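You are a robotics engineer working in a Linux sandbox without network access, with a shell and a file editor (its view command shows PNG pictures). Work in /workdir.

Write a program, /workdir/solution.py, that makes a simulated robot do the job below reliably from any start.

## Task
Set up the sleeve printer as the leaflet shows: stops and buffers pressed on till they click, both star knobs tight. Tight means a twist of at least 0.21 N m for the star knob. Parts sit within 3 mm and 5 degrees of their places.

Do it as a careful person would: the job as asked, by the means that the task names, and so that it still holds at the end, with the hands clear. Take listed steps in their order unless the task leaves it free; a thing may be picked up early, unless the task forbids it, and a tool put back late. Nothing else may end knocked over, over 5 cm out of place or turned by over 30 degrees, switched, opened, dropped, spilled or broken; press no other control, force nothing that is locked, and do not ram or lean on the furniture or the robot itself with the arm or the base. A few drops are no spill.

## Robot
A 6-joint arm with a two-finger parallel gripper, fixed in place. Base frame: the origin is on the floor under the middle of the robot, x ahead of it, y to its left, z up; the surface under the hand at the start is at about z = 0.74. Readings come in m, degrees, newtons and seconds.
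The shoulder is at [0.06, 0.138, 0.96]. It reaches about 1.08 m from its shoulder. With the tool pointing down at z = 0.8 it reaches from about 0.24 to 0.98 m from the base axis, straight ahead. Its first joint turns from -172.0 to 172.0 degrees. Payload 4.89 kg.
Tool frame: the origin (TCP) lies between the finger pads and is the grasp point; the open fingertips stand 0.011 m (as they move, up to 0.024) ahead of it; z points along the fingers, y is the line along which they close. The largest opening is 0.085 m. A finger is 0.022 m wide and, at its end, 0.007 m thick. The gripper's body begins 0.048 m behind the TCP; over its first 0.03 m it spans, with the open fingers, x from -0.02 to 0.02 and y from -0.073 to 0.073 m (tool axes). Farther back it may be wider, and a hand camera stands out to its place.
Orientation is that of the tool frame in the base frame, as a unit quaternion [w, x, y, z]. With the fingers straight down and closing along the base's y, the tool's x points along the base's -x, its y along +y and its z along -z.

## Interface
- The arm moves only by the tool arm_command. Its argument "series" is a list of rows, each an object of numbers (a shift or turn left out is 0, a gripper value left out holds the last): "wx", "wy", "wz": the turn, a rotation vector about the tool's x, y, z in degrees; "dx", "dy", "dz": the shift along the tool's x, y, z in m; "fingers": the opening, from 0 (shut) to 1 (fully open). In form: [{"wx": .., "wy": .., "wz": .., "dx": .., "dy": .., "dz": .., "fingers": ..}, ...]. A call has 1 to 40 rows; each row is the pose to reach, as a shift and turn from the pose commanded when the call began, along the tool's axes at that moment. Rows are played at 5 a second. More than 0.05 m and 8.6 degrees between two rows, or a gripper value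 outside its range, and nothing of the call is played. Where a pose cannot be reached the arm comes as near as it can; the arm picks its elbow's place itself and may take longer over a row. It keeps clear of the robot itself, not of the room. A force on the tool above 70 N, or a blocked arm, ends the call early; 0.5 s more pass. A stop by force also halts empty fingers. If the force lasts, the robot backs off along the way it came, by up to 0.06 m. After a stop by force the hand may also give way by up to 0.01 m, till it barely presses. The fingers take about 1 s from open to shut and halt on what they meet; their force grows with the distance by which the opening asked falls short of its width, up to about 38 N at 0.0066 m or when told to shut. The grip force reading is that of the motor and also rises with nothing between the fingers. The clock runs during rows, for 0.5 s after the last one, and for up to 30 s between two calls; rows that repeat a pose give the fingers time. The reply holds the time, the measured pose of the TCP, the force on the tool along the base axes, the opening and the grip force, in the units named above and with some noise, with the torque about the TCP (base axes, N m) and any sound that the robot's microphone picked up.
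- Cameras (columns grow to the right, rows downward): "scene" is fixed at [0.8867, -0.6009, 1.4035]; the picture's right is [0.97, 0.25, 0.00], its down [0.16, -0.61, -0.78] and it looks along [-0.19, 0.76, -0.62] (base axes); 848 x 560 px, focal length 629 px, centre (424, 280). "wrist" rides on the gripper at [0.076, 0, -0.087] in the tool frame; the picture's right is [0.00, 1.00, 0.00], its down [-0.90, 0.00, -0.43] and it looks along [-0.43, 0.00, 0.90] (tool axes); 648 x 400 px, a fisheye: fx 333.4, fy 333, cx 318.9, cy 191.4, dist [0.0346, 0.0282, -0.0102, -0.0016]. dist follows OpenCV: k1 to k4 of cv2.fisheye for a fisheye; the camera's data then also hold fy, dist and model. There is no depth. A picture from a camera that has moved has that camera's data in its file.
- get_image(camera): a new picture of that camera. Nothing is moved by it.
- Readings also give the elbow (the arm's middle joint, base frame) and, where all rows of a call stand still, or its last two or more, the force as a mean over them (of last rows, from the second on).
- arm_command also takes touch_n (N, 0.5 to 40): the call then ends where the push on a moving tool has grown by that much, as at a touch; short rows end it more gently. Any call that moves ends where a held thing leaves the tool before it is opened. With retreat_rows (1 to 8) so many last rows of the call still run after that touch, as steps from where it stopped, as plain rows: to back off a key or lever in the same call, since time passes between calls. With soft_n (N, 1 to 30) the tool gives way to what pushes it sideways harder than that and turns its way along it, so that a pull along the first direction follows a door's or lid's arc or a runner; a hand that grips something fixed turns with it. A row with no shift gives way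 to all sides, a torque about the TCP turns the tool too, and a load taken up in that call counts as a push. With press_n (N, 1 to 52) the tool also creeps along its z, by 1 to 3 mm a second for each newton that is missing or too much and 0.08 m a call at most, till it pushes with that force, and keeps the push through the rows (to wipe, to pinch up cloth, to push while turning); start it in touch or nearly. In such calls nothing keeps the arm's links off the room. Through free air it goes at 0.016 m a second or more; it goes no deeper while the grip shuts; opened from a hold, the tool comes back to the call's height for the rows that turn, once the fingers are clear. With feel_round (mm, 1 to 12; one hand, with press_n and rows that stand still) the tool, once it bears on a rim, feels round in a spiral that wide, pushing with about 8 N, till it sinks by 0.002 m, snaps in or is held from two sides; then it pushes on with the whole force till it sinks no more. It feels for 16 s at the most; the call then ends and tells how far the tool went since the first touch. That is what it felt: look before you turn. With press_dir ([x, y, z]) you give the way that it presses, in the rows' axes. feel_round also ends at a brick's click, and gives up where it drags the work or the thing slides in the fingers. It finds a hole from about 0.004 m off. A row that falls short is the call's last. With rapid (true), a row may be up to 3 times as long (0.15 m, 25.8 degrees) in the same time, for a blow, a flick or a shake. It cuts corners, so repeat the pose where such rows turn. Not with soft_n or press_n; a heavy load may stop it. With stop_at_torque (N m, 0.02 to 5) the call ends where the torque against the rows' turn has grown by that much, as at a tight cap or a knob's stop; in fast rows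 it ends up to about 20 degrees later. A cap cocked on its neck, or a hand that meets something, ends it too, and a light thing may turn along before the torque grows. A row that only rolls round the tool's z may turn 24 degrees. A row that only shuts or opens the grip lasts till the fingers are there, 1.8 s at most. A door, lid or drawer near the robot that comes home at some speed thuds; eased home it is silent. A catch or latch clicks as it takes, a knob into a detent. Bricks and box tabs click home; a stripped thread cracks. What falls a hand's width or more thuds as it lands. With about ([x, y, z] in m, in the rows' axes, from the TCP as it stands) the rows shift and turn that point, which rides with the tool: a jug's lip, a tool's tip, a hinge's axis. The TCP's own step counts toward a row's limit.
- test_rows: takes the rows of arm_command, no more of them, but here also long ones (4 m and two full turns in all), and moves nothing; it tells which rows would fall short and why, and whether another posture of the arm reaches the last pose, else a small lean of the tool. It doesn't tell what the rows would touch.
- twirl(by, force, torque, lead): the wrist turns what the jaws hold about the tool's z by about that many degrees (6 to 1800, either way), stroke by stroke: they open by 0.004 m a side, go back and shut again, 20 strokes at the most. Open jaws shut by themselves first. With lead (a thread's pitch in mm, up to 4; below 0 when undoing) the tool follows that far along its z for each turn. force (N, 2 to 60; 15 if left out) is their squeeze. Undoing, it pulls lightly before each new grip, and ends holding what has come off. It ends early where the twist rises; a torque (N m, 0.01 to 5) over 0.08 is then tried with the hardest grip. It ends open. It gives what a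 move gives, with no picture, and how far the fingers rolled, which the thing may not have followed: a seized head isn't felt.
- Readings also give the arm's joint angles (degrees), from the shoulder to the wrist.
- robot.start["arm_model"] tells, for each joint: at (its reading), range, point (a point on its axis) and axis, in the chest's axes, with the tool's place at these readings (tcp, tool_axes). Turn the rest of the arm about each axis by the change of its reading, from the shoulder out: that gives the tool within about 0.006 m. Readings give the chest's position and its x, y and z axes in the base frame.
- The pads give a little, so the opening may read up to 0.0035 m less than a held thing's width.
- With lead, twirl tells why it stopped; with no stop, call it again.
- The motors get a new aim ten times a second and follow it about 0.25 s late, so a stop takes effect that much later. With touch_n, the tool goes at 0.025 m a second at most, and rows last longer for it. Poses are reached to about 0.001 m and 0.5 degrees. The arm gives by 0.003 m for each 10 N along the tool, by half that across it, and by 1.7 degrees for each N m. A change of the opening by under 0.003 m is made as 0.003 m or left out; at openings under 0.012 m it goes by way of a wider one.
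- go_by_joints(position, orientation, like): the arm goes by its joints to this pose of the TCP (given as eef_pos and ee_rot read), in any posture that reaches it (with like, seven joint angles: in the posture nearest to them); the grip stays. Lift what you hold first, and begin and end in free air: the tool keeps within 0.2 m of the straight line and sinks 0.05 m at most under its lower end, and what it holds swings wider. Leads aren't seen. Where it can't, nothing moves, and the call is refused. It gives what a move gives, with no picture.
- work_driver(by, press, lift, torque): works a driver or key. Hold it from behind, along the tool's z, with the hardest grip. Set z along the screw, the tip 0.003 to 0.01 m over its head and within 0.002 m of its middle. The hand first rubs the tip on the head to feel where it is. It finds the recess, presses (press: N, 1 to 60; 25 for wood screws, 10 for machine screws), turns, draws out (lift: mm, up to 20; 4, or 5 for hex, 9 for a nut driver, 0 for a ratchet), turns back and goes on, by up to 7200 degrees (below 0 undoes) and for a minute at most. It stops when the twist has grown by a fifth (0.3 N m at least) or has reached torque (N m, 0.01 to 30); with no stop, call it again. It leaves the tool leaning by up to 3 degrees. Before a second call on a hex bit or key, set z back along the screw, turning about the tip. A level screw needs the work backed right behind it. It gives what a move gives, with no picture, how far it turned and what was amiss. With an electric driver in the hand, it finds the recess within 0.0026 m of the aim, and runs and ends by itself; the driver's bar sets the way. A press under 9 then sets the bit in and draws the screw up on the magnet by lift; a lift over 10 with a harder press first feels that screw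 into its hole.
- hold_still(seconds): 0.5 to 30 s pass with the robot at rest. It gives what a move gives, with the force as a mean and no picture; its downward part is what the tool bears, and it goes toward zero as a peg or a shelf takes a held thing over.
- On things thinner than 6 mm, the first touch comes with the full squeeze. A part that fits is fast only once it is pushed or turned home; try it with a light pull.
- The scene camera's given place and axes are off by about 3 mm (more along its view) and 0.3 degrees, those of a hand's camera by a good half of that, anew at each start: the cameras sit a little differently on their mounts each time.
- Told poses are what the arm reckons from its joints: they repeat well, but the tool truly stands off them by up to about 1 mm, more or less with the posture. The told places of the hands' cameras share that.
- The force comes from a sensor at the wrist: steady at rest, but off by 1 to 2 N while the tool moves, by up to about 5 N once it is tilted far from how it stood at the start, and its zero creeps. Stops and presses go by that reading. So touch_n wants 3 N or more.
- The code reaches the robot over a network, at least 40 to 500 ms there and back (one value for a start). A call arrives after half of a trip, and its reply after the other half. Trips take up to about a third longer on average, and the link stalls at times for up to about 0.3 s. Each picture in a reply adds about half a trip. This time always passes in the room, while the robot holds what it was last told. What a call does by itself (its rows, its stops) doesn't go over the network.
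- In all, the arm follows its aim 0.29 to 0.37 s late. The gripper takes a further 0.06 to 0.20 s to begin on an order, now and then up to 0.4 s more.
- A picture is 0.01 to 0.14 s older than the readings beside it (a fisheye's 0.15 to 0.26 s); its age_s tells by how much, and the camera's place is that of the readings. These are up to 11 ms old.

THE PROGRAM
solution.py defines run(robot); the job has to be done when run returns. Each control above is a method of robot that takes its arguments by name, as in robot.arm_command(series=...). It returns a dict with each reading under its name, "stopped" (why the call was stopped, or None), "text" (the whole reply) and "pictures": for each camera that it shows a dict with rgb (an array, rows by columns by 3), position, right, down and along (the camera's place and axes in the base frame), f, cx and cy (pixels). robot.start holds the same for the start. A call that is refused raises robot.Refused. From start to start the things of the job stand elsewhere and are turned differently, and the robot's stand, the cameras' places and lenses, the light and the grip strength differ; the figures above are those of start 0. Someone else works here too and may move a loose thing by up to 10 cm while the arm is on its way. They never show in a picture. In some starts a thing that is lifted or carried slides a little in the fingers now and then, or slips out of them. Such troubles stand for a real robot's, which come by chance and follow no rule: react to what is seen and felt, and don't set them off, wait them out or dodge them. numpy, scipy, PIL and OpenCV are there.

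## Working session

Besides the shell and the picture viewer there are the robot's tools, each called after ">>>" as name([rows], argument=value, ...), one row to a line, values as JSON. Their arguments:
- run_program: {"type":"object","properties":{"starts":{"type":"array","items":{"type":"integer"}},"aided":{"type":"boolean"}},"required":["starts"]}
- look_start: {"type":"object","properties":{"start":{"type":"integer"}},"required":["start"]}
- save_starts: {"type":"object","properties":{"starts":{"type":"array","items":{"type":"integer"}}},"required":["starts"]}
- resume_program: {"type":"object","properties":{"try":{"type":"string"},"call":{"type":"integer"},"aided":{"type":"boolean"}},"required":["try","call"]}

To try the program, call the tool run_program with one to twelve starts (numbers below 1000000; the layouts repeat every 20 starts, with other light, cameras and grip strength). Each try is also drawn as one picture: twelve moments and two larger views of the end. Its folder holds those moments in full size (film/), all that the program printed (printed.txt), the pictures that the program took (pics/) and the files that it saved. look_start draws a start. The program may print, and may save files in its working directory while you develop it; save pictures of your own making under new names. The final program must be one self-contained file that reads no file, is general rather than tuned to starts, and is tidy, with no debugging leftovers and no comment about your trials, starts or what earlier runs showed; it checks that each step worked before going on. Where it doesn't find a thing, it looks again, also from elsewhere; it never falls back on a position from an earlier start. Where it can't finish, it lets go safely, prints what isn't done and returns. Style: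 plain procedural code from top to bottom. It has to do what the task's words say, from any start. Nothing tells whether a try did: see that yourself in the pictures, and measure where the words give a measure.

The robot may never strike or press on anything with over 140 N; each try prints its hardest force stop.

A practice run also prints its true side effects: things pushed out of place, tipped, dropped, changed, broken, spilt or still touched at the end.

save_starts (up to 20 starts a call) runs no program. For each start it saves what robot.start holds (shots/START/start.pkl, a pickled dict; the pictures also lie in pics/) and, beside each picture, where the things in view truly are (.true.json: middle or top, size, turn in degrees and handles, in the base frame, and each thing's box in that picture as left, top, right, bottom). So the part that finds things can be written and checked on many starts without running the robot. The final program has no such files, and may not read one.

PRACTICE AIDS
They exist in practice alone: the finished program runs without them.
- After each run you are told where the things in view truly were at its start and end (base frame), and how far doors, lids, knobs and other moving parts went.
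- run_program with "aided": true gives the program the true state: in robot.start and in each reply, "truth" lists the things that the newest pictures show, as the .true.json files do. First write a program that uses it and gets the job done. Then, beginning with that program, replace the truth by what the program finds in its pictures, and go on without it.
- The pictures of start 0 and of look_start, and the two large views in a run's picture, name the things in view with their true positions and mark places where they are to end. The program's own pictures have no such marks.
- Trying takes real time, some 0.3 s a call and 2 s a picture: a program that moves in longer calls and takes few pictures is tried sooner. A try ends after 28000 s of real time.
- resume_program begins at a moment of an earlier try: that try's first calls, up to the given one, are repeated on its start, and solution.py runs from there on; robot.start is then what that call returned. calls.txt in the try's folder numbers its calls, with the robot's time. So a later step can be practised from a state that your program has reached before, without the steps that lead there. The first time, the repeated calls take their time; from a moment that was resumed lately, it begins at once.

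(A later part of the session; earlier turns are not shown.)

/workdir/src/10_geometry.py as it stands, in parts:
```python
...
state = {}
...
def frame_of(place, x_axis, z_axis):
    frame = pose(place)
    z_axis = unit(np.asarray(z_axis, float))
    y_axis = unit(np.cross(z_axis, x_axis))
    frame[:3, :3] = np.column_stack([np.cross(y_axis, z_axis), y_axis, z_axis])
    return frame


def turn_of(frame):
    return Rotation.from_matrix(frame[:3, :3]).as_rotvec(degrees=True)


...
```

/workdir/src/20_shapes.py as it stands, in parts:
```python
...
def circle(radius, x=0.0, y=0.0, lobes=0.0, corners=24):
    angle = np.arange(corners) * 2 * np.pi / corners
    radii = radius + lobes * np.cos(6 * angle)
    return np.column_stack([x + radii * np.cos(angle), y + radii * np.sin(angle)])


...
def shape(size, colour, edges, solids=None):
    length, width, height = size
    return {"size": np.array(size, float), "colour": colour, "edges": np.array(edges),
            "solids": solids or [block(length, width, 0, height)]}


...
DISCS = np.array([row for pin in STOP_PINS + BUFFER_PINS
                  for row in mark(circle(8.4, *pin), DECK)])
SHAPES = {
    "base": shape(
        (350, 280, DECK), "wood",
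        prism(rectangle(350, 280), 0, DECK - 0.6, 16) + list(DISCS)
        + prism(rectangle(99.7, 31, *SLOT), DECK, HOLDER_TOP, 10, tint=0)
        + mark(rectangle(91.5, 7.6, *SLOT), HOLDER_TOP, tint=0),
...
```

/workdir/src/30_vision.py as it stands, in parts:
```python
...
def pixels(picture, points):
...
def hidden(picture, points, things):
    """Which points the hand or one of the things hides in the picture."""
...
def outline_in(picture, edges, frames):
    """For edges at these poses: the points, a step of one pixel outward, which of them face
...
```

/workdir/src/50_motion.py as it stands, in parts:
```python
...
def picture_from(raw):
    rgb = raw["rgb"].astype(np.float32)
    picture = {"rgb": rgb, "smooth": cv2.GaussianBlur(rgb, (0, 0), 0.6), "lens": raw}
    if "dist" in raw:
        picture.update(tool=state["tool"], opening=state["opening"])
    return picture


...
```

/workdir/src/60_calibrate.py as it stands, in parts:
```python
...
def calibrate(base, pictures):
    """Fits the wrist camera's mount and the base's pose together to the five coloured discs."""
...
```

>>> run_program(starts=[0,1,2,4,5,8,9,10,11,12,14,15], aided=true)

```text
start 0: the program ran to its end; ended at 123 s after 52 calls; force stops 0; side effects: none; picture: runs/008_start0/film.png
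truly, at the start (base frame, m): printer base middle [0.605, 0.216, 0.765], turned -45.0 degrees; printing bed middle [0.452, 0.429, 0.755], turned 52.0 degrees; orange screen middle [0.297, 0.562, 0.757], turned 46.0 degrees; clamp plate middle [0.977, 0.045, 0.75], turned -168.0 degrees; clamp plate middle [0.781, -0.099, 0.75], turned -75.0 degrees; small squeegee middle [0.887, 0.11, 0.788], turned -45.0 degrees; blank sleeve pack middle [0.914, -0.115, 0.756], turned -132.0 degrees; register stop middle [0.752, -0.157, 0.749], turned -117.0 degrees; register stop middle [0.88, -0.019, 0.755], turned -20.0 degrees; register stop middle [0.926, 0.014, 0.755], turned -175.0 degrees; rubber buffer middle [0.632, -0.057, 0.749], turned 141.0 degrees; rubber buffer middle [0.839, -0.035, 0.756], turned 159.0 degrees; star knob middle [0.817, 0.058, 0.758], turned -170.0 degrees; star knob middle [0.87, 0.028, 0.758], turned 135.0 degrees; hinge plate middle [0.684, 0.296, 0.787], turned to -0.0 degrees (shut 0.0, open 100.0); press parts board middle [0.841, -0.014, 0.754], turned -45.0 degrees
truly, at the end (base frame, m): printer base middle [0.605, 0.216, 0.765], turned -45.0 degrees; printing bed middle [0.452, 0.429, 0.755], turned 52.0 degrees; orange screen middle [0.297, 0.562, 0.757], turned 46.0 degrees; clamp plate middle [0.977, 0.045, 0.75], turned -168.0 degrees; clamp plate middle [0.781, -0.099, 0.75], turned -75.0 degrees; small squeegee middle [0.887, 0.11, 0.788], turned -45.0 degrees; blank sleeve pack middle [0.914, -0.115, 0.756], turned -132.0 degrees; register stop middle [0.752, -0.157, 0.749], turned -117.0 degrees; register stop middle [0.88, -0.019, 0.755], turned -20.0 degrees; register stop middle [0.926, 0.014, 0.755], turned -175.0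 degrees; rubber buffer middle [0.632, -0.057, 0.749], turned 141.0 degrees; rubber buffer middle [0.839, -0.035, 0.756], turned 159.0 degrees; star knob middle [0.817, 0.058, 0.758], turned -170.0 degrees; star knob middle [0.87, 0.028, 0.758], turned 135.0 degrees; press parts board middle [0.841, -0.014, 0.754], turned -45.0 degrees; hinge plate middle [0.684, 0.296, 0.787], turned to -0.0 degrees (shut 0.0, open 100.0)
truly, parts that move: hinge plate turns from 0 (shut) to 100 (open) degrees: -0 at the start, -0 to -0 on the way, -0 at the end
cal 843 0.1976025490730982 [ 74.41   1.57 -90.45] [-20.16 -20.04  88.34] [604.34 215.43 739.9 ] [ -0.13   0.08 -45.03]

start 1: the program ran to its end; ended at 110 s after 50 calls; force stops 0; side effects: none; picture: runs/008_start1/film.png
truly, at the start (base frame, m): printer base middle [0.675, 0.145, 0.765], turned -45.0 degrees; printing bed middle [0.512, 0.343, 0.755], turned 47.0 degrees; orange screen middle [0.36, 0.424, 0.757], turned 47.0 degrees; clamp plate middle [0.814, -0.039, 0.75], turned -25.0 degrees; clamp plate middle [0.847, -0.091, 0.75], turned -160.0 degrees; small squeegee middle [0.958, 0.039, 0.788], turned -45.0 degrees; blank sleeve pack middle [0.96, -0.161, 0.756], turned 45.0 degrees; register stop middle [1.036, -0.028, 0.755], turned -11.0 degrees; register stop middle [0.814, -0.151, 0.755], turned -99.0 degrees; register stop middle [0.839, -0.2, 0.755], turned -159.0 degrees; rubber buffer middle [0.748, -0.154, 0.75], turned 38.0 degrees; rubber buffer middle [0.87, -0.158, 0.756], turned 161.0 degrees; star knob middle [0.859, 0.001, 0.758], turned -149.0 degrees; star knob middle [0.924, -0.03, 0.758], turned -64.0 degrees
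truly, at the end (base frame, m): printer base middle [0.675, 0.145, 0.765], turned -45.0 degrees; printing bed middle [0.512, 0.343, 0.755], turned 47.0 degrees; orange screen middle [0.36, 0.424, 0.757], turned 47.0 degrees; clamp plate middle [0.814, -0.039, 0.75], turned -25.0 degrees; clamp plate middle [0.847, -0.091, 0.75], turned -160.0 degrees; small squeegee middle [0.958, 0.039, 0.788], turned -45.0 degrees; blank sleeve pack middle [0.96, -0.161, 0.756], turned 45.0 degrees; register stop middle [1.036, -0.028, 0.755], turned -11.0 degrees; register stop middle [0.814, -0.151, 0.755], turned -99.0 degrees; register stop middle [0.839, -0.2, 0.755], turned -159.0 degrees; rubber buffer middle [0.748, -0.154, 0.75], turned 38.0 degrees; rubber buffer middle [0.87, -0.158, 0.756], turned 161.0 degrees; star knob middle [0.859, 0.001, 0.758], turned -149.0 degrees; star knob middle [0.924, -0.03, 0.758], turned -64.0 degrees; press parts board middle [0.912, -0.085, 0.754], turned -45.0 degrees; hinge plate middle [0.755, 0.225, 0.787], turned to -0.0 degrees (shut 0.0, open 100.0)
truly, parts that move: hinge plate turns from 0 (shut) to 100 (open) degrees: -0 at the start, -0 to -0 on the way, -0 at the end
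cal 854 0.17936623780236155 [ 77.06   0.5  -89.08] [-20.12 -19.89  88.22] [675.33 145.14 740.17] [  0.02  -0.02 -45.01]

start 2: the program ran to its end; ended at 118 s after 51 calls; force stops 0; side effects: none; picture: runs/008_start2/film.png
truly, at the start (base frame, m): printer base middle [0.64, 0.039, 0.765], turned -45.0 degrees; printing bed middle [0.457, 0.244, 0.755], turned 33.0 degrees; orange screen middle [0.336, 0.396, 0.757], turned -136.0 degrees; clamp plate middle [0.816, -0.152, 0.75], turned -43.0 degrees; clamp plate middle [0.874, -0.207, 0.75], turned -43.0 degrees; small squeegee middle [0.928, -0.077, 0.788], turned -43.0 degrees; blank sleeve pack middle [1.008, -0.244, 0.756], turned 18.0 degrees; register stop middle [0.744, -0.236, 0.755], turned -32.0 degrees; register stop middle [0.945, -0.162, 0.755], turned -46.0 degrees; register stop middle [0.798, -0.297, 0.755], turned 127.0 degrees; rubber buffer middle [0.796, -0.187, 0.756], turned -176.0 degrees; rubber buffer middle [0.842, -0.275, 0.756], turned 107.0 degrees; star knob middle [0.855, -0.119, 0.758], turned 92.0 degrees; star knob middle [0.891, -0.156, 0.758], turned 143.0 degrees; hinge plate middle [0.72, 0.119, 0.787], turned to -0.0 degrees (shut 0.0, open 100.0); screen board middle [0.395, 0.277, 0.743], turned -48.0 degrees
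truly, at the end (base frame, m): printer base middle [0.64, 0.039, 0.765], turned -45.0 degrees; printing bed middle [0.457, 0.244, 0.755], turned 33.0 degrees; orange screen middle [0.336, 0.396, 0.757], turned -136.0 degrees; clamp plate middle [0.816, -0.152, 0.75], turned -43.0 degrees; clamp plate middle [0.874, -0.207, 0.75], turned -43.0 degrees; small squeegee middle [0.928, -0.077, 0.788], turned -43.0 degrees; blank sleeve pack middle [1.008, -0.244, 0.756], turned 18.0 degrees; register stop middle [0.744, -0.236, 0.755], turned -32.0 degrees; register stop middle [0.945, -0.162, 0.755], turned -46.0 degrees; register stop middle [0.798, -0.297, 0.755], turned 127.0 degrees; rubber buffer middle [0.796, -0.187, 0.756], turned -176.0 degrees; rubber buffer middle [0.842, -0.275, 0.756], turned 107.0 degrees; star knob middle [0.855, -0.119, 0.758], turned 92.0 degrees; star knob middle [0.891, -0.156, 0.758], turned 143.0 degrees; press parts board middle [0.886, -0.202, 0.754], turned -43.0 degrees; hinge plate middle [0.72, 0.119, 0.787], turned to -0.0 degrees (shut 0.0, open 100.0)
truly, parts that move: hinge plate turns from 0 (shut) to 100 (open) degrees: -0 at the start, -0 to -0 on the way, -0 at the end
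cal 900 0.2502713167737952 [ 73.89  -0.05 -87.1 ] [-20.02 -19.91  88.67] [640.19  39.71 739.82] [ -0.03   0.18 -45.27]

start 4: the program ran to its end; ended at 107 s after 50 calls; force stops 0; side effects: none; picture: runs/008_start4/film.png
truly, at the start (base frame, m): printer base middle [0.675, 0.145, 0.765], turned -45.0 degrees; printing bed middle [0.535, 0.336, 0.755], turned 47.0 degrees; orange screen middle [0.385, 0.508, 0.757], turned 106.0 degrees; clamp plate middle [0.885, 0.045, 0.75], turned 119.0 degrees; clamp plate middle [0.922, -0.099, 0.75], turned -82.0 degrees; small squeegee middle [0.958, 0.039, 0.788], turned -45.0 degrees; blank sleeve pack middle [0.96, -0.161, 0.756], turned 45.0 degrees; register stop middle [1.018, -0.016, 0.755], turned -30.0 degrees; register stop middle [0.839, -0.187, 0.755], turned -16.0 degrees; register stop middle [0.865, -0.143, 0.755], turned 12.0 degrees; rubber buffer middle [0.775, -0.18, 0.75], turned -126.0 degrees; rubber buffer middle [0.815, -0.117, 0.756], turned 48.0 degrees; star knob middle [0.751, -0.117, 0.758], turned 35.0 degrees; star knob middle [0.924, -0.012, 0.758], turned -70.0 degrees
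truly, at the end (base frame, m): printer base middle [0.675, 0.145, 0.765], turned -45.0 degrees; printing bed middle [0.535, 0.336, 0.755], turned 47.0 degrees; orange screen middle [0.385, 0.508, 0.757], turned 106.0 degrees; clamp plate middle [0.885, 0.045, 0.75], turned 119.0 degrees; clamp plate middle [0.922, -0.099, 0.75], turned -82.0 degrees; small squeegee middle [0.958, 0.039, 0.788], turned -45.0 degrees; blank sleeve pack middle [0.96, -0.161, 0.756], turned 45.0 degrees; register stop middle [1.018, -0.016, 0.755], turned -30.0 degrees; register stop middle [0.839, -0.187, 0.755], turned -16.0 degrees; register stop middle [0.865, -0.143, 0.755], turned 12.0 degrees; rubber buffer middle [0.775, -0.18, 0.75], turned -126.0 degrees; rubber buffer middle [0.815, -0.117, 0.756], turned 48.0 degrees; star knob middle [0.751, -0.117, 0.758], turned 35.0 degrees; star knob middle [0.924, -0.012, 0.758], turned -70.0 degrees; press parts board middle [0.912, -0.085, 0.754], turned -45.0 degrees; hinge plate middle [0.755, 0.225, 0.787], turned to -0.0 degrees (shut 0.0, open 100.0)
truly, parts that move: hinge plate turns from 0 (shut) to 100 (open) degrees: -0 at the start, -0 to -0 on the way, -0 at the end
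cal 847 0.19343310566991317 [ 75.81  -1.98 -89.28] [-20.07 -19.51  87.79] [674.86 144.61 739.45] [  0.1   -0.01 -44.55]

start 5: the program ran to its end; ended at 122 s after 51 calls; force stops 0; side effects: none; picture: runs/008_start5/film.png
truly, at the start (base frame, m): printer base middle [0.65, 0.046, 0.765], turned 133.0 degrees; printing bed middle [0.524, 0.316, 0.755], turned 46.0 degrees; orange screen middle [0.432, 0.481, 0.757], turned 54.0 degrees; clamp plate middle [0.844, -0.104, 0.75], turned -45.0 degrees; clamp plate middle [0.9, -0.161, 0.75], turned -45.0 degrees; small squeegee middle [0.958, -0.032, 0.788], turned -45.0 degrees; blank sleeve pack middle [0.933, -0.251, 0.756], turned 36.0 degrees; register stop middle [0.757, -0.177, 0.755], turned 135.0 degrees; register stop middle [0.821, -0.217, 0.755], turned -47.0 degrees; register stop middle [1.006, -0.115, 0.755], turned -156.0 degrees; rubber buffer middle [0.831, -0.158, 0.756], turned 147.0 degrees; rubber buffer middle [0.791, -0.231, 0.756], turned 39.0 degrees; star knob middle [0.887, -0.06, 0.758], turned 135.0 degrees; star knob middle [0.94, -0.113, 0.758], turned 135.0 degrees; hinge plate middle [0.567, -0.031, 0.787], turned to -0.0 degrees (shut 0.0, open 100.0)
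truly, at the end (base frame, m): printer base middle [0.65, 0.046, 0.765], turned 133.0 degrees; printing bed middle [0.524, 0.316, 0.755], turned 46.0 degrees; orange screen middle [0.432, 0.481, 0.757], turned 54.0 degrees; clamp plate middle [0.844, -0.104, 0.75], turned -45.0 degrees; clamp plate middle [0.9, -0.161, 0.75], turned -45.0 degrees; small squeegee middle [0.958, -0.032, 0.788], turned -45.0 degrees; blank sleeve pack middle [0.933, -0.251, 0.756], turned 36.0 degrees; register stop middle [0.757, -0.177, 0.755], turned 135.0 degrees; register stop middle [0.821, -0.217, 0.755], turned -47.0 degrees; register stop middle [1.006, -0.115, 0.755], turned -156.0 degrees; rubber buffer middle [0.831, -0.158, 0.756], turned 147.0 degrees; rubber buffer middle [0.791, -0.231, 0.756], turned 39.0 degrees; star knob middle [0.887, -0.06, 0.758], turned 135.0 degrees; star knob middle [0.94, -0.113, 0.758], turned 135.0 degrees; press parts board middle [0.912, -0.156, 0.754], turned -45.0 degrees; hinge plate middle [0.567, -0.031, 0.787], turned to -0.0 degrees (shut 0.0, open 100.0)
truly, parts that move: hinge plate turns from 0 (shut) to 100 (open) degrees: -0 at the start, -0 to -0 on the way, -0 at the end
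cal 901 0.21372326925061544 [ 74.4    0.61 -85.58] [-20.09 -20.13  88.32] [649.38  45.46 739.98] [  0.09  -0.14 132.92]

start 8: the program ran to its end; ended at 109 s after 51 calls; force stops 0; side effects: none; picture: runs/008_start8/film.png
truly, at the start (base frame, m): printer base middle [0.499, 0.18, 0.765], turned -45.0 degrees; printing bed middle [0.306, 0.351, 0.755], turned 40.0 degrees; orange screen middle [0.177, 0.515, 0.757], turned -81.0 degrees; clamp plate middle [0.62, 0.001, 0.75], turned -50.0 degrees; clamp plate middle [0.723, -0.054, 0.75], turned -45.0 degrees; small squeegee middle [0.781, 0.074, 0.788], turned -45.0 degrees; blank sleeve pack middle [0.766, -0.149, 0.756], turned 43.0 degrees; register stop middle [0.537, -0.091, 0.749], turned 133.0 degrees; register stop middle [0.617, -0.108, 0.755], turned 135.0 degrees; register stop middle [0.703, -0.092, 0.755], turned -60.0 degrees; rubber buffer middle [0.614, -0.057, 0.756], turned 70.0 degrees; rubber buffer middle [0.744, -0.098, 0.756], turned 33.0 degrees; star knob middle [0.743, 0.045, 0.758], turned 112.0 degrees; star knob middle [0.801, -0.021, 0.758], turned 88.0 degrees
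truly, at the end (base frame, m): printer base middle [0.499, 0.18, 0.765], turned -45.0 degrees; printing bed middle [0.306, 0.351, 0.755], turned 40.0 degrees; orange screen middle [0.177, 0.515, 0.757], turned -81.0 degrees; clamp plate middle [0.62, 0.001, 0.75], turned -50.0 degrees; clamp plate middle [0.723, -0.054, 0.75], turned -45.0 degrees; small squeegee middle [0.781, 0.074, 0.788], turned -45.0 degrees; blank sleeve pack middle [0.766, -0.149, 0.756], turned 43.0 degrees; register stop middle [0.537, -0.091, 0.749], turned 133.0 degrees; register stop middle [0.617, -0.108, 0.755], turned 135.0 degrees; register stop middle [0.703, -0.092, 0.755], turned -60.0 degrees; rubber buffer middle [0.614, -0.057, 0.756], turned 70.0 degrees; rubber buffer middle [0.744, -0.098, 0.756], turned 33.0 degrees; star knob middle [0.743, 0.045, 0.758], turned 112.0 degrees; star knob middle [0.801, -0.021, 0.758], turned 88.0 degrees; press parts board middle [0.735, -0.05, 0.754], turned -45.0 degrees; hinge plate middle [0.578, 0.26, 0.787], turned to -0.0 degrees (shut 0.0, open 100.0)
truly, parts that move: hinge plate turns from 0 (shut) to 100 (open) degrees: -0 at the start, -0 to -0 on the way, -0 at the end
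cal 857 0.19548869038043587 [ 72.92  -0.33 -85.95] [-19.92 -19.95  88.23] [498.53 180.37 739.86] [  0.08  -0.01 -44.93]

start 9: the program ran to its end; ended at 118 s after 51 calls; force stops 0; side effects: none; picture: runs/008_start9/film.png
truly, at the start (base frame, m): printer base middle [0.605, 0.145, 0.765], turned -45.0 degrees; printing bed middle [0.413, 0.33, 0.755], turned 43.0 degrees; orange screen middle [0.308, 0.408, 0.757], turned -143.0 degrees; clamp plate middle [0.83, -0.247, 0.75], turned -87.0 degrees; clamp plate middle [0.823, -0.068, 0.75], turned -48.0 degrees; small squeegee middle [0.887, 0.039, 0.788], turned -45.0 degrees; blank sleeve pack middle [0.957, -0.142, 0.756], turned 93.0 degrees; register stop middle [0.762, -0.054, 0.755], turned 99.0 degrees; register stop middle [0.723, -0.144, 0.755], turned 135.0 degrees; register stop middle [0.761, -0.181, 0.755], turned 135.0 degrees; rubber buffer middle [0.677, -0.048, 0.752], turned 25.0 degrees; rubber buffer middle [0.792, -0.134, 0.756], turned -172.0 degrees; star knob middle [0.795, 0.025, 0.758], turned 163.0 degrees; star knob middle [0.87, -0.042, 0.758], turned 135.0 degrees; hinge plate middle [0.684, 0.225, 0.787], turned to -0.0 degrees (shut 0.0, open 100.0); press parts board middle [0.841, -0.085, 0.754], turned -45.0 degrees
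truly, at the end (base frame, m): printer base middle [0.605, 0.145, 0.765], turned -45.0 degrees; printing bed middle [0.413, 0.33, 0.755], turned 43.0 degrees; orange screen middle [0.308, 0.408, 0.757], turned -143.0 degrees; clamp plate middle [0.83, -0.247, 0.75], turned -87.0 degrees; clamp plate middle [0.823, -0.068, 0.75], turned -48.0 degrees; small squeegee middle [0.887, 0.039, 0.788], turned -45.0 degrees; blank sleeve pack middle [0.957, -0.142, 0.756], turned 93.0 degrees; register stop middle [0.762, -0.054, 0.755], turned 99.0 degrees; register stop middle [0.723, -0.144, 0.755], turned 135.0 degrees; register stop middle [0.761, -0.181, 0.755], turned 135.0 degrees; rubber buffer middle [0.677, -0.048, 0.752], turned 25.0 degrees; rubber buffer middle [0.792, -0.134, 0.756], turned -172.0 degrees; star knob middle [0.795, 0.025, 0.758], turned 163.0 degrees; star knob middle [0.87, -0.042, 0.758], turned 135.0 degrees; press parts board middle [0.841, -0.085, 0.754], turned -45.0 degrees; hinge plate middle [0.684, 0.225, 0.787], turned to -0.0 degrees (shut 0.0, open 100.0)
truly, parts that move: hinge plate turns from 0 (shut) to 100 (open) degrees: -0 at the start, -0 to -0 on the way, -0 at the end
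cal 848 0.21349491266982956 [ 77.02   1.02 -87.04] [-20.23 -20.09  88.42] [603.97 144.88 739.1 ] [ -0.26   0.12 -44.83]

start 10: the program ran to its end; ended at 114 s after 51 calls; force stops 0; side effects: none; picture: runs/008_start10/film.png
truly, at the start (base frame, m): printer base middle [0.605, 0.286, 0.765], turned -45.0 degrees; printing bed middle [0.441, 0.483, 0.755], turned 44.0 degrees; orange screen middle [0.338, 0.673, 0.757], turned -151.0 degrees; clamp plate middle [0.749, 0.111, 0.75], turned 27.0 degrees; clamp plate middle [0.829, 0.052, 0.75], turned -45.0 degrees; small squeegee middle [0.887, 0.18, 0.788], turned -45.0 degrees; blank sleeve pack middle [0.89, -0.02, 0.756], turned 45.0 degrees; register stop middle [0.68, 0.066, 0.755], turned -152.0 degrees; register stop middle [0.93, 0.117, 0.755], turned 48.0 degrees; register stop middle [0.793, -0.028, 0.755], turned 6.0 degrees; rubber buffer middle [0.782, 0.199, 0.749], turned 40.0 degrees; rubber buffer middle [0.776, 0.023, 0.756], turned -113.0 degrees; star knob middle [0.817, 0.152, 0.758], turned 135.0 degrees; star knob middle [0.903, 0.076, 0.758], turned 147.0 degrees; hinge plate middle [0.684, 0.366, 0.787], turned to -0.0 degrees (shut 0.0, open 100.0); press parts board middle [0.841, 0.057, 0.754], turned -45.0 degrees
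truly, at the end (base frame, m): printer base middle [0.605, 0.286, 0.765], turned -45.0 degrees; printing bed middle [0.441, 0.483, 0.755], turned 44.0 degrees; orange screen middle [0.338, 0.673, 0.757], turned -151.0 degrees; clamp plate middle [0.749, 0.111, 0.75], turned 27.0 degrees; clamp plate middle [0.829, 0.052, 0.75], turned -45.0 degrees; small squeegee middle [0.887, 0.18, 0.788], turned -45.0 degrees; blank sleeve pack middle [0.89, -0.02, 0.756], turned 45.0 degrees; register stop middle [0.68, 0.066, 0.755], turned -152.0 degrees; register stop middle [0.93, 0.117, 0.755], turned 48.0 degrees; register stop middle [0.793, -0.028, 0.755], turned 6.0 degrees; rubber buffer middle [0.782, 0.199, 0.749], turned 40.0 degrees; rubber buffer middle [0.776, 0.023, 0.756], turned -113.0 degrees; star knob middle [0.817, 0.152, 0.758], turned 135.0 degrees; star knob middle [0.903, 0.076, 0.758], turned 147.0 degrees; press parts board middle [0.841, 0.057, 0.754], turned -45.0 degrees; hinge plate middle [0.684, 0.366, 0.787], turned to -0.0 degrees (shut 0.0, open 100.0)
truly, parts that move: hinge plate turns from 0 (shut) to 100 (open) degrees: -0 at the start, -0 to -0 on the way, -0 at the end
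cal 866 0.2039357959355738 [ 77.02  -2.06 -85.71] [-20.21 -19.83  88.55] [604.68 286.54 740.02] [ -0.07   0.1  -45.19]

start 11: the program ran to its end; ended at 122 s after 50 calls; force stops 0; side effects: none; picture: runs/008_start11/film.png
truly, at the start (base frame, m): printer base middle [0.64, 0.18, 0.765], turned -45.0 degrees; printing bed middle [0.478, 0.425, 0.755], turned 40.0 degrees; orange screen middle [0.298, 0.465, 0.757], turned -145.0 degrees; clamp plate middle [0.793, -0.011, 0.75], turned 31.0 degrees; clamp plate middle [0.88, -0.068, 0.75], turned 127.0 degrees; small squeegee middle [0.923, 0.074, 0.788], turned -45.0 degrees; blank sleeve pack middle [1.02, 0.009, 0.756], turned 55.0 degrees; register stop middle [0.786, -0.203, 0.749], turned -61.0 degrees; register stop middle [0.833, -0.089, 0.755], turned 33.0 degrees; register stop middle [0.862, -0.114, 0.755], turned 119.0 degrees; rubber buffer middle [0.673, -0.054, 0.749], turned -139.0 degrees; rubber buffer middle [0.781, -0.15, 0.756], turned -148.0 degrees; star knob middle [0.825, 0.1, 0.754], turned 48.0 degrees; star knob middle [0.88, 0.008, 0.758], turned 48.0 degrees
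truly, at the end (base frame, m): printer base middle [0.64, 0.18, 0.765], turned -45.0 degrees; printing bed middle [0.478, 0.425, 0.755], turned 40.0 degrees; orange screen middle [0.298, 0.465, 0.757], turned -145.0 degrees; clamp plate middle [0.793, -0.011, 0.75], turned 31.0 degrees; clamp plate middle [0.88, -0.068, 0.75], turned 127.0 degrees; small squeegee middle [0.923, 0.074, 0.788], turned -45.0 degrees; blank sleeve pack middle [1.02, 0.009, 0.756], turned 55.0 degrees; register stop middle [0.786, -0.203, 0.749], turned -61.0 degrees; register stop middle [0.833, -0.089, 0.755], turned 33.0 degrees; register stop middle [0.862, -0.114, 0.755], turned 119.0 degrees; rubber buffer middle [0.673, -0.054, 0.749], turned -139.0 degrees; rubber buffer middle [0.781, -0.15, 0.756], turned -148.0 degrees; star knob middle [0.825, 0.1, 0.754], turned 48.0 degrees; star knob middle [0.88, 0.008, 0.758], turned 48.0 degrees; press parts board middle [0.877, -0.049, 0.754], turned -45.0 degrees; hinge plate middle [0.72, 0.26, 0.787], turned to -0.0 degrees (shut 0.0, open 100.0)
truly, parts that move: hinge plate turns from 0 (shut) to 100 (open) degrees: -0 at the start, -0 to -0 on the way, -0 at the end
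cal 842 0.18271505224822787 [ 74.79   1.52 -85.05] [-20.22 -19.96  88.41] [639.72 180.49 739.76] [ -0.02  -0.02 -44.99]

start 12: the program ran to its end; ended at 135 s after 51 calls; force stops 0; side effects: none; picture: runs/008_start12/film.png
truly, at the start (base frame, m): printer base middle [0.66, 0.017, 0.765], turned -134.0 degrees; printing bed middle [0.542, 0.212, 0.754], turned 62.0 degrees; orange screen middle [0.299, 0.339, 0.757], turned 17.0 degrees; clamp plate middle [0.813, -0.152, 0.75], turned -41.0 degrees; clamp plate middle [0.859, -0.203, 0.75], turned -130.0 degrees; small squeegee middle [0.923, -0.072, 0.788], turned -41.0 degrees; blank sleeve pack middle [0.938, -0.272, 0.756], turned 49.0 degrees; register stop middle [0.776, -0.196, 0.755], turned -114.0 degrees; register stop middle [0.904, -0.125, 0.755], turned 89.0 degrees; register stop middle [0.761, -0.263, 0.755], turned -22.0 degrees; rubber buffer middle [0.801, -0.08, 0.75], turned 128.0 degrees; rubber buffer middle [0.915, -0.207, 0.756], turned 127.0 degrees; star knob middle [1.029, -0.133, 0.758], turned -89.0 degrees; star knob middle [0.869, -0.266, 0.758], turned -28.0 degrees; hinge plate middle [0.741, -0.062, 0.787], turned to -0.0 degrees (shut 0.0, open 100.0)
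truly, at the end (base frame, m): printer base middle [0.66, 0.017, 0.765], turned -134.0 degrees; printing bed middle [0.542, 0.212, 0.754], turned 62.0 degrees; orange screen middle [0.299, 0.339, 0.757], turned 17.0 degrees; clamp plate middle [0.813, -0.152, 0.75], turned -41.0 degrees; clamp plate middle [0.859, -0.203, 0.75], turned -130.0 degrees; small squeegee middle [0.923, -0.072, 0.788], turned -41.0 degrees; blank sleeve pack middle [0.938, -0.272, 0.756], turned 49.0 degrees; register stop middle [0.776, -0.196, 0.755], turned -114.0 degrees; register stop middle [0.904, -0.125, 0.755], turned 89.0 degrees; register stop middle [0.761, -0.263, 0.755], turned -22.0 degrees; rubber buffer middle [0.801, -0.08, 0.75], turned 128.0 degrees; rubber buffer middle [0.915, -0.207, 0.756], turned 127.0 degrees; star knob middle [1.029, -0.133, 0.758], turned -89.0 degrees; star knob middle [0.869, -0.266, 0.758], turned -28.0 degrees; press parts board middle [0.885, -0.199, 0.754], turned -41.0 degrees; hinge plate middle [0.741, -0.062, 0.787], turned to -0.0 degrees (shut 0.0, open 100.0)
truly, parts that move: hinge plate turns from 0 (shut) to 100 (open) degrees: -0 at the start, -0 to -0 on the way, -0 at the end
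cal 905 0.18095622646471604 [ 76.64   0.6  -89.46] [-20.04 -19.9   88.48] [660.54  16.91 739.73] [   0.08    0.03 -134.59]

start 14: the program ran to its end; ended at 129 s after 51 calls; force stops 0; side effects: none; picture: runs/008_start14/film.png
truly, at the start (base frame, m): printer base middle [0.675, 0.216, 0.765], turned -45.0 degrees; printing bed middle [0.498, 0.393, 0.755], turned 51.0 degrees; orange screen middle [0.38, 0.558, 0.757], turned 21.0 degrees; clamp plate middle [0.87, 0.028, 0.75], turned 119.0 degrees; clamp plate middle [0.882, -0.061, 0.75], turned 47.0 degrees; small squeegee middle [0.958, 0.11, 0.788], turned -45.0 degrees; blank sleeve pack middle [0.938, -0.176, 0.755], turned 83.0 degrees; register stop middle [0.746, -0.063, 0.755], turned 40.0 degrees; register stop middle [0.846, -0.034, 0.755], turned 145.0 degrees; register stop middle [0.972, -0.012, 0.755], turned 141.0 degrees; rubber buffer middle [1.04, 0.05, 0.756], turned -106.0 degrees; rubber buffer middle [0.832, -0.121, 0.756], turned 172.0 degrees; star knob middle [0.874, 0.115, 0.758], turned 72.0 degrees; star knob middle [0.8, -0.05, 0.758], turned 141.0 degrees; screen board middle [0.426, 0.451, 0.743], turned -39.0 degrees; hinge plate middle [0.755, 0.296, 0.787], turned to -0.0 degrees (shut 0.0, open 100.0)
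truly, at the end (base frame, m): printer base middle [0.675, 0.216, 0.765], turned -45.0 degrees; printing bed middle [0.498, 0.393, 0.755], turned 51.0 degrees; orange screen middle [0.38, 0.558, 0.757], turned 21.0 degrees; clamp plate middle [0.87, 0.028, 0.75], turned 119.0 degrees; clamp plate middle [0.882, -0.061, 0.75], turned 47.0 degrees; small squeegee middle [0.958, 0.11, 0.788], turned -45.0 degrees; blank sleeve pack middle [0.938, -0.176, 0.755], turned 83.0 degrees; register stop middle [0.746, -0.063, 0.755], turned 40.0 degrees; register stop middle [0.846, -0.034, 0.755], turned 145.0 degrees; register stop middle [0.972, -0.012, 0.755], turned 141.0 degrees; rubber buffer middle [1.04, 0.05, 0.756], turned -106.0 degrees; rubber buffer middle [0.832, -0.121, 0.756], turned 172.0 degrees; star knob middle [0.874, 0.115, 0.758], turned 72.0 degrees; star knob middle [0.8, -0.05, 0.758], turned 141.0 degrees; press parts board middle [0.912, -0.014, 0.754], turned -45.0 degrees; hinge plate middle [0.755, 0.296, 0.787], turned to -0.0 degrees (shut 0.0, open 100.0)
truly, parts that move: hinge plate turns from 0 (shut) to 100 (open) degrees: -0 at the start, -0 to -0 on the way, -0 at the end
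cal 844 0.18150309088134103 [ 74.55   0.58 -88.  ] [-20.17 -20.01  88.1 ] [675.38 215.75 739.77] [ -0.1   -0.01 -44.7 ]

start 15: the program ran to its end; ended at 107 s after 50 calls; force stops 0; side effects: none; picture: runs/008_start15/film.png
truly, at the start (base frame, m): printer base middle [0.642, 0.24, 0.765], turned 45.0 degrees; printing bed middle [0.487, 0.458, 0.755], turned 54.0 degrees; orange screen middle [0.341, 0.584, 0.757], turned -146.0 degrees; clamp plate middle [0.869, 0.121, 0.75], turned 102.0 degrees; clamp plate middle [0.865, 0.016, 0.75], turned -45.0 degrees; small squeegee middle [0.923, 0.145, 0.788], turned -45.0 degrees; blank sleeve pack middle [0.891, -0.133, 0.756], turned -174.0 degrees; register stop middle [0.75, 0.03, 0.755], turned -36.0 degrees; register stop middle [0.781, -0.063, 0.755], turned 109.0 degrees; register stop middle [0.837, -0.011, 0.755], turned 114.0 degrees; rubber buffer middle [0.707, 0.041, 0.753], turned 54.0 degrees; rubber buffer middle [0.743, -0.042, 0.756], turned 137.0 degrees; star knob middle [1.006, 0.004, 0.758], turned 107.0 degrees; star knob middle [0.776, -0.005, 0.758], turned -47.0 degrees
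truly, at the end (base frame, m): printer base middle [0.642, 0.24, 0.765], turned 45.0 degrees; printing bed middle [0.487, 0.458, 0.755], turned 54.0 degrees; orange screen middle [0.341, 0.584, 0.757], turned -146.0 degrees; clamp plate middle [0.869, 0.121, 0.75], turned 102.0 degrees; clamp plate middle [0.865, 0.016, 0.75], turned -45.0 degrees; small squeegee middle [0.923, 0.145, 0.788], turned -45.0 degrees; blank sleeve pack middle [0.891, -0.133, 0.756], turned -174.0 degrees; register stop middle [0.75, 0.03, 0.755], turned -36.0 degrees; register stop middle [0.781, -0.063, 0.755], turned 109.0 degrees; register stop middle [0.837, -0.011, 0.755], turned 114.0 degrees; rubber buffer middle [0.707, 0.041, 0.753], turned 54.0 degrees; rubber buffer middle [0.743, -0.042, 0.756], turned 137.0 degrees; star knob middle [1.006, 0.004, 0.758], turned 107.0 degrees; star knob middle [0.776, -0.005, 0.758], turned -47.0 degrees; press parts board middle [0.877, 0.021, 0.754], turned -45.0 degrees
truly, parts that move: hinge plate turns from 0 (shut) to 100 (open) degrees: -0 at the start, -0 to -0 on the way, -0 at the end
cal 849 0.20062688458088707 [ 74.45  -0.53 -88.85] [-20.09 -19.91  88.05] [641.91 239.59 739.9 ] [-0.2  -0.02 44.93]
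```

>>> run_program(starts=[16,17,18,27], aided=true)

```text
start 16: the program ran to its end; ended at 111 s after 51 calls; force stops 0; side effects: none; picture: runs/009_start16/film.png
truly, at the start (base frame, m): printer base middle [0.605, 0.216, 0.765], turned -45.0 degrees; printing bed middle [0.449, 0.395, 0.755], turned 47.0 degrees; orange screen middle [0.327, 0.579, 0.757], turned -74.0 degrees; clamp plate middle [0.703, -0.1, 0.75], turned -150.0 degrees; clamp plate middle [0.847, -0.051, 0.75], turned -42.0 degrees; small squeegee middle [0.887, 0.11, 0.788], turned -45.0 degrees; blank sleeve pack middle [0.867, -0.124, 0.756], turned 49.0 degrees; register stop middle [0.666, -0.024, 0.755], turned 69.0 degrees; register stop middle [0.79, -0.067, 0.755], turned 72.0 degrees; register stop middle [0.783, -0.112, 0.755], turned 138.0 degrees; rubber buffer middle [0.769, 0.016, 0.756], turned -175.0 degrees; rubber buffer middle [0.839, 0.054, 0.756], turned -45.0 degrees; star knob middle [0.793, 0.082, 0.758], turned 176.0 degrees; star knob middle [0.87, 0.028, 0.758], turned 135.0 degrees; hinge plate middle [0.684, 0.296, 0.787], turned to -0.0 degrees (shut 0.0, open 100.0); screen board middle [0.382, 0.458, 0.743], turned -43.0 degrees
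truly, at the end (base frame, m): printer base middle [0.605, 0.216, 0.765], turned -45.0 degrees; printing bed middle [0.449, 0.395, 0.755], turned 47.0 degrees; orange screen middle [0.327, 0.579, 0.757], turned -74.0 degrees; clamp plate middle [0.703, -0.1, 0.75], turned -150.0 degrees; clamp plate middle [0.847, -0.051, 0.75], turned -42.0 degrees; small squeegee middle [0.887, 0.11, 0.788], turned -45.0 degrees; blank sleeve pack middle [0.867, -0.124, 0.756], turned 49.0 degrees; register stop middle [0.666, -0.024, 0.755], turned 69.0 degrees; register stop middle [0.79, -0.067, 0.755], turned 72.0 degrees; register stop middle [0.783, -0.112, 0.755], turned 138.0 degrees; rubber buffer middle [0.769, 0.016, 0.756], turned -175.0 degrees; rubber buffer middle [0.839, 0.054, 0.756], turned -45.0 degrees; star knob middle [0.793, 0.082, 0.758], turned 176.0 degrees; star knob middle [0.87, 0.028, 0.758], turned 135.0 degrees; press parts board middle [0.841, -0.014, 0.754], turned -45.0 degrees; hinge plate middle [0.684, 0.296, 0.787], turned to -0.0 degrees (shut 0.0, open 100.0)
truly, parts that move: hinge plate turns from 0 (shut) to 100 (open) degrees: -0 at the start, -0 to -0 on the way, -0 at the end
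cal 855 0.1983480452018565 [ 75.73  -0.51 -87.9 ] [-20.01 -19.98  88.16] [604.01 216.1  739.75] [ -0.04   0.05 -44.74]

start 17: the program ran to its end; ended at 115 s after 52 calls; force stops 0; side effects: none; picture: runs/009_start17/film.png
truly, at the start (base frame, m): printer base middle [0.463, 0.145, 0.765], turned -45.0 degrees; printing bed middle [0.293, 0.306, 0.755], turned 42.0 degrees; orange screen middle [0.114, 0.453, 0.757], turned 164.0 degrees; clamp plate middle [0.618, -0.042, 0.75], turned 74.0 degrees; clamp plate middle [0.712, -0.139, 0.75], turned -12.0 degrees; small squeegee middle [0.756, 0.02, 0.788], turned -46.0 degrees; blank sleeve pack middle [0.757, -0.18, 0.756], turned 44.0 degrees; register stop middle [0.553, -0.122, 0.755], turned 134.0 degrees; register stop middle [0.66, -0.19, 0.755], turned 2.0 degrees; register stop middle [0.68, -0.102, 0.755], turned 47.0 degrees; rubber buffer middle [0.556, -0.057, 0.749], turned 60.0 degrees; rubber buffer middle [0.64, -0.157, 0.756], turned -67.0 degrees; star knob middle [0.662, 0.012, 0.758], turned -38.0 degrees; star knob middle [0.726, -0.049, 0.758], turned -180.0 degrees; hinge plate middle [0.543, 0.225, 0.787], turned to -0.0 degrees (shut 0.0, open 100.0); printer leaflet middle [0.644, 0.44, 0.873], turned -50.0 degrees
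truly, at the end (base frame, m): printer base middle [0.463, 0.145, 0.765], turned -45.0 degrees; printing bed middle [0.293, 0.306, 0.755], turned 42.0 degrees; orange screen middle [0.114, 0.453, 0.757], turned 164.0 degrees; clamp plate middle [0.618, -0.042, 0.75], turned 74.0 degrees; clamp plate middle [0.712, -0.139, 0.75], turned -12.0 degrees; small squeegee middle [0.756, 0.02, 0.788], turned -46.0 degrees; blank sleeve pack middle [0.757, -0.18, 0.756], turned 44.0 degrees; register stop middle [0.553, -0.122, 0.755], turned 134.0 degrees; register stop middle [0.66, -0.19, 0.755], turned 2.0 degrees; register stop middle [0.68, -0.102, 0.755], turned 47.0 degrees; rubber buffer middle [0.556, -0.057, 0.749], turned 60.0 degrees; rubber buffer middle [0.64, -0.157, 0.756], turned -67.0 degrees; star knob middle [0.662, 0.012, 0.758], turned -38.0 degrees; star knob middle [0.726, -0.049, 0.758], turned -180.0 degrees; press parts board middle [0.709, -0.103, 0.754], turned -46.0 degrees; hinge plate middle [0.543, 0.225, 0.787], turned to -0.0 degrees (shut 0.0, open 100.0)
truly, parts that move: hinge plate turns from 0 (shut) to 100 (open) degrees: -0 at the start, -0 to -0 on the way, -0 at the end
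cal 848 0.17042447823315132 [ 74.48   0.75 -87.51] [-20.16 -19.9   88.17] [462.86 144.85 740.04] [ -0.11   0.05 -44.85]

start 18: the program ran to its end; ended at 125 s after 52 calls; force stops 0; side effects: none; picture: runs/009_start18/film.png
truly, at the start (base frame, m): printer base middle [0.569, 0.18, 0.765], turned -45.0 degrees; printing bed middle [0.396, 0.386, 0.755], turned 44.0 degrees; orange screen middle [0.352, 0.545, 0.757], turned -125.0 degrees; clamp plate middle [0.738, 0.002, 0.75], turned -45.0 degrees; clamp plate middle [0.832, -0.057, 0.75], turned 62.0 degrees; small squeegee middle [0.852, 0.074, 0.788], turned -45.0 degrees; blank sleeve pack middle [0.945, -0.091, 0.755], turned 42.0 degrees; register stop middle [0.615, -0.074, 0.755], turned -145.0 degrees; register stop middle [0.688, -0.108, 0.755], turned 135.0 degrees; register stop middle [0.775, -0.054, 0.755], turned -72.0 degrees; rubber buffer middle [0.689, -0.032, 0.756], turned 135.0 degrees; rubber buffer middle [0.783, -0.095, 0.756], turned 31.0 degrees; star knob middle [0.677, -0.152, 0.752], turned 127.0 degrees; star knob middle [0.719, -0.071, 0.758], turned -50.0 degrees; screen board middle [0.331, 0.452, 0.743], turned -46.0 degrees; hinge plate middle [0.649, 0.26, 0.787], turned to -0.0 degrees (shut 0.0, open 100.0)
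truly, at the end (base frame, m): printer base middle [0.569, 0.18, 0.765], turned -45.0 degrees; printing bed middle [0.396, 0.386, 0.755], turned 44.0 degrees; orange screen middle [0.352, 0.545, 0.757], turned -125.0 degrees; clamp plate middle [0.738, 0.002, 0.75], turned -45.0 degrees; clamp plate middle [0.832, -0.057, 0.75], turned 62.0 degrees; small squeegee middle [0.852, 0.074, 0.788], turned -45.0 degrees; blank sleeve pack middle [0.945, -0.091, 0.755], turned 42.0 degrees; register stop middle [0.615, -0.074, 0.755], turned -145.0 degrees; register stop middle [0.688, -0.108, 0.755], turned 135.0 degrees; register stop middle [0.775, -0.054, 0.755], turned -72.0 degrees; rubber buffer middle [0.689, -0.032, 0.756], turned 135.0 degrees; rubber buffer middle [0.783, -0.095, 0.756], turned 31.0 degrees; star knob middle [0.677, -0.152, 0.752], turned 127.0 degrees; star knob middle [0.719, -0.071, 0.758], turned -50.0 degrees; press parts board middle [0.806, -0.05, 0.754], turned -45.0 degrees; hinge plate middle [0.649, 0.26, 0.787], turned to -0.0 degrees (shut 0.0, open 100.0)
truly, parts that move: hinge plate turns from 0 (shut) to 100 (open) degrees: -0 at the start, -0 to -0 on the way, -0 at the end
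cal 846 0.18227267319113397 [ 76.66   0.91 -91.65] [-20.17 -19.99  88.3 ] [569.04 180.5  739.74] [ -0.29   0.2  -44.99]

start 27: the program ran to its end; ended at 117 s after 51 calls; force stops 0; side effects: none; picture: runs/009_start27/film.png
truly, at the start (base frame, m): printer base middle [0.64, 0.18, 0.765], turned -45.0 degrees; printing bed middle [0.458, 0.393, 0.755], turned 46.0 degrees; orange screen middle [0.36, 0.49, 0.757], turned 46.0 degrees; clamp plate middle [1.015, 0.009, 0.75], turned 83.0 degrees; clamp plate middle [0.829, -0.112, 0.75], turned 168.0 degrees; small squeegee middle [0.923, 0.074, 0.788], turned -45.0 degrees; blank sleeve pack middle [0.925, -0.126, 0.756], turned 45.0 degrees; register stop middle [0.789, -0.204, 0.749], turned 160.0 degrees; register stop middle [0.783, -0.131, 0.755], turned -139.0 degrees; register stop middle [0.868, -0.043, 0.755], turned 48.0 degrees; rubber buffer middle [0.807, 0.016, 0.756], turned 122.0 degrees; rubber buffer middle [0.798, -0.069, 0.756], turned 135.0 degrees; star knob middle [0.851, 0.068, 0.758], turned -101.0 degrees; star knob middle [0.88, 0.016, 0.758], turned 114.0 degrees; screen board middle [0.393, 0.458, 0.743], turned -44.0 degrees; hinge plate middle [0.72, 0.26, 0.787], turned to -0.0 degrees (shut 0.0, open 100.0)
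truly, at the end (base frame, m): printer base middle [0.64, 0.18, 0.765], turned -45.0 degrees; printing bed middle [0.458, 0.393, 0.755], turned 46.0 degrees; orange screen middle [0.36, 0.49, 0.757], turned 46.0 degrees; clamp plate middle [1.015, 0.009, 0.75], turned 83.0 degrees; clamp plate middle [0.829, -0.112, 0.75], turned 168.0 degrees; small squeegee middle [0.923, 0.074, 0.788], turned -45.0 degrees; blank sleeve pack middle [0.925, -0.126, 0.756], turned 45.0 degrees; register stop middle [0.789, -0.204, 0.749], turned 160.0 degrees; register stop middle [0.783, -0.131, 0.755], turned -139.0 degrees; register stop middle [0.868, -0.043, 0.755], turned 48.0 degrees; rubber buffer middle [0.807, 0.016, 0.756], turned 122.0 degrees; rubber buffer middle [0.798, -0.069, 0.756], turned 135.0 degrees; star knob middle [0.851, 0.068, 0.758], turned -101.0 degrees; star knob middle [0.88, 0.016, 0.758], turned 114.0 degrees; press parts board middle [0.877, -0.05, 0.754], turned -45.0 degrees; hinge plate middle [0.72, 0.26, 0.787], turned to -0.0 degrees (shut 0.0, open 100.0)
truly, parts that move: hinge plate turns from 0 (shut) to 100 (open) degrees: -0 at the start, -0 to -0 on the way, -0 at the end
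cal 841 0.1927812020680108 [ 73.99   0.7  -82.84] [-20.07 -19.67  88.61] [639.91 180.33 739.48] [  0.06   0.08 -45.27]
```

```bash
cd /workdir; ls runs
```

```text
002_start0
003_start0
004_start11
005_start11
006_start2
007_start0
007_start11
008_start0
008_start1
008_start10
008_start11
008_start12
008_start14
008_start15
008_start2
008_start4
008_start5
008_start8
008_start9
009_start16
009_start17
009_start18
009_start27
```

```bash
cd /workdir
cat > dev/env.py <<'E'
import glob,pickle,sys,time
exec(''.join(open(f).read() for f in sorted(glob.glob('/workdir/src/*.py')))+open('/workdir/dev/aid.py').read())
SETS={int(f.split('start')[1].split('/')[0]):f for f in sorted(glob.glob('/workdir/runs/00[89]_start*/survey.pkl'))}
def full(p):
    state['tool']=p['tool']; state['opening']=p['opening']; return picture_from(p['lens'])
def load(s):
    D=pickle.load(open(SETS[s],'rb')); state.clear(); state.update(things=[],mount=D['mount'].copy(),table=740.)
    state['scene camera']=D['scenecam']
    for k in('A','cal','SB','PB'): D[k]=[full(p) for p in D[k]]
    return D
def draw(p,things,scale=2,edges=None):
    im=cv2.resize(p['rgb'].astype(np.uint8)[:,:,::-1],None,fx=scale,fy=scale,interpolation=cv2.INTER_CUBIC)
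    for t in things:
        E=SHAPES[t['kind']]['edges'] if edges is None else edges
        pts,_,shown,_=outline_in(p,E,t['pose'])
        if shown.any():
            shown[shown]=~hidden(p,pts[shown],[t])
            for u in pixels(p,pts[shown]): cv2.circle(im,tuple(((u+.5)*scale-.5).round().astype(int).tolist()),1,(0,0,255),-1)
    return im
def crop(im,p,c,r,scale):
    u=((pixels(p,np.array([c]))[0]+.5)*scale).astype(int)
    return np.pad(im,((2000,2000),(2000,2000),(0,0)))[u[1]+2000-r:u[1]+2000+r,u[0]+2000-r:u[0]+2000+r]
def mosaic(name,ims,cols):
    h=max(i.shape[0] for i in ims); w=max(i.shape[1] for i in ims)
    ims=[np.pad(i,((0,h-i.shape[0]),(0,w-i.shape[1]),(0,0))) for i in ims]
    while len(ims)%cols: ims.append(ims[0]*0)
    cv2.imwrite(name,np.vstack([np.hstack(ims[i:i+cols]) for i in range(0,len(ims),cols)]))
E
cat > dev/t1.py <<'E'
exec(open('/workdir/dev/env.py').read())
D=load(0); p=D['cal'][1]; print({k:v for k,v in p['lens'].items() if k!='rgb'})
for s in SETS:
    D=load(s); B=D['base']
    out=[]
    for mode in (0,1):
        if mode:
            ref=D['A'][0]; 
            for p in D['cal']+D['A']+D['PB']+D['SB']:
                C=frame_of((0,0,0),p['lens']['right'],p['lens']['along']); p['tool']=p['tool'].copy(); p['tool'][:3,:3]=C[:3,:3]@D['mount0'][:3,:3].T
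        for pics in (D['cal'],D['cal']+D['A']+D['PB']+D['SB']):
            base=dict(kind='base',pose=B.copy()); state['things']=[base]; state['mount']=D['mount'].copy()
            pics=[p for p in pics if outline_in(p,DISCS,B)[2].sum()>40]
            e=calibrate(base,pics); out.append(f"{len(pics)} {np.median(np.abs(e)):.2f} yaw {turn_of(base['pose'])[2]:.2f} my {state['mount'][1,3]-D['mount0'][1,3]:.1f}")
    print(s,' | '.join(out))
E
python3 dev/t1.py
```

```text
{'position': array([0.59, 0.18, 1.02]), 'right': array([ 0.92, -0.4 , -0.  ]), 'down': array([-0.4 , -0.9 , -0.17]), 'along': array([ 0.07,  0.15, -0.99]), 'f': 333.4, 'cx': 318.9, 'cy': 191.4, 'fy': 333.0, 'dist': array([ 0.03,  0.03, -0.01, -0.  ]), 'model': 'fisheye', 'age_s': 0.222}
0 8 0.20 yaw -45.05 my 2.0 | 16 0.20 yaw -45.01 my 1.5 | 8 0.38 yaw -45.27 my 2.1 | 16 0.25 yaw -45.04 my 1.6
1 8 0.17 yaw -45.03 my 1.1 | 16 0.19 yaw -44.97 my 0.9 | 8 0.26 yaw -44.88 my 0.9 | 16 0.20 yaw -45.02 my 1.2
10 8 0.22 yaw -45.17 my -1.4 | 16 0.28 yaw -45.01 my -1.6 | 8 0.39 yaw -45.00 my -1.7 | 16 0.36 yaw -44.99 my -1.4
11 8 0.18 yaw -44.96 my 2.7 | 16 0.20 yaw -44.98 my 2.5 | 8 0.34 yaw -45.22 my 2.9 | 16 0.20 yaw -45.00 my 2.7
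12 8 0.19 yaw -134.54 my 1.4 | 14 0.24 yaw -134.45 my 1.4 | 8 0.31 yaw -134.55 my 1.4 | 14 0.31 yaw -134.45 my 1.6
14 8 0.18 yaw -44.68 my 1.8 | 15 0.45 yaw -45.05 my 2.1 | 8 0.18 yaw -44.70 my 1.5 | 15 0.44 yaw -45.03 my 1.7
15 8 0.20 yaw 44.90 my 0.1 | 17 0.42 yaw 44.57 my 0.9 | 8 0.59 yaw 44.47 my 0.8 | 17 0.44 yaw 44.52 my 1.0
2 8 0.24 yaw -45.26 my 0.3 | 16 0.40 yaw -44.93 my 0.1 | 8 0.34 yaw -45.05 my -0.1 | 16 0.39 yaw -44.94 my 0.2
4 8 0.19 yaw -44.58 my -1.4 | 16 0.61 yaw -45.06 my -0.4 | 8 0.44 yaw -44.87 my -0.7 | 16 0.52 yaw -45.01 my -0.4
5 8 0.21 yaw 132.90 my 0.2 | 16 0.24 yaw 133.00 my 0.4 | 8 0.22 yaw 133.02 my 0.2 | 16 0.24 yaw 133.04 my 0.5
8 8 0.19 yaw -44.92 my -1.5 | 17 0.21 yaw -44.98 my -1.0 | 8 0.19 yaw -45.01 my -1.1 | 17 0.19 yaw -44.99 my -0.9
9 8 0.22 yaw -44.83 my 0.2 | 16 0.27 yaw -44.99 my 0.7 | 8 0.40 yaw -44.55 my -0.9 | 16 0.29 yaw -45.00 my 0.2
16 8 0.21 yaw -44.74 my 0.6 | 16 0.27 yaw -44.89 my 0.2 | 8 0.41 yaw -44.49 my -0.2 | 16 0.27 yaw -44.91 my 0.3
17 8 0.18 yaw -44.87 my 1.0 | 17 0.22 yaw -44.95 my 1.6 | 8 0.21 yaw -44.92 my 1.3 | 17 0.21 yaw -44.98 my 1.6
18 8 0.19 yaw -45.00 my 1.5 | 16 0.21 yaw -44.95 my 1.7 | 8 0.23 yaw -45.06 my 1.7 | 16 0.24 yaw -44.97 my 2.0
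27 8 0.19 yaw -45.28 my 0.2 | 16 0.38 yaw -44.98 my 0.1 | 8 0.25 yaw -45.32 my 0.5 | 16 0.34 yaw -45.02 my 0.0
```

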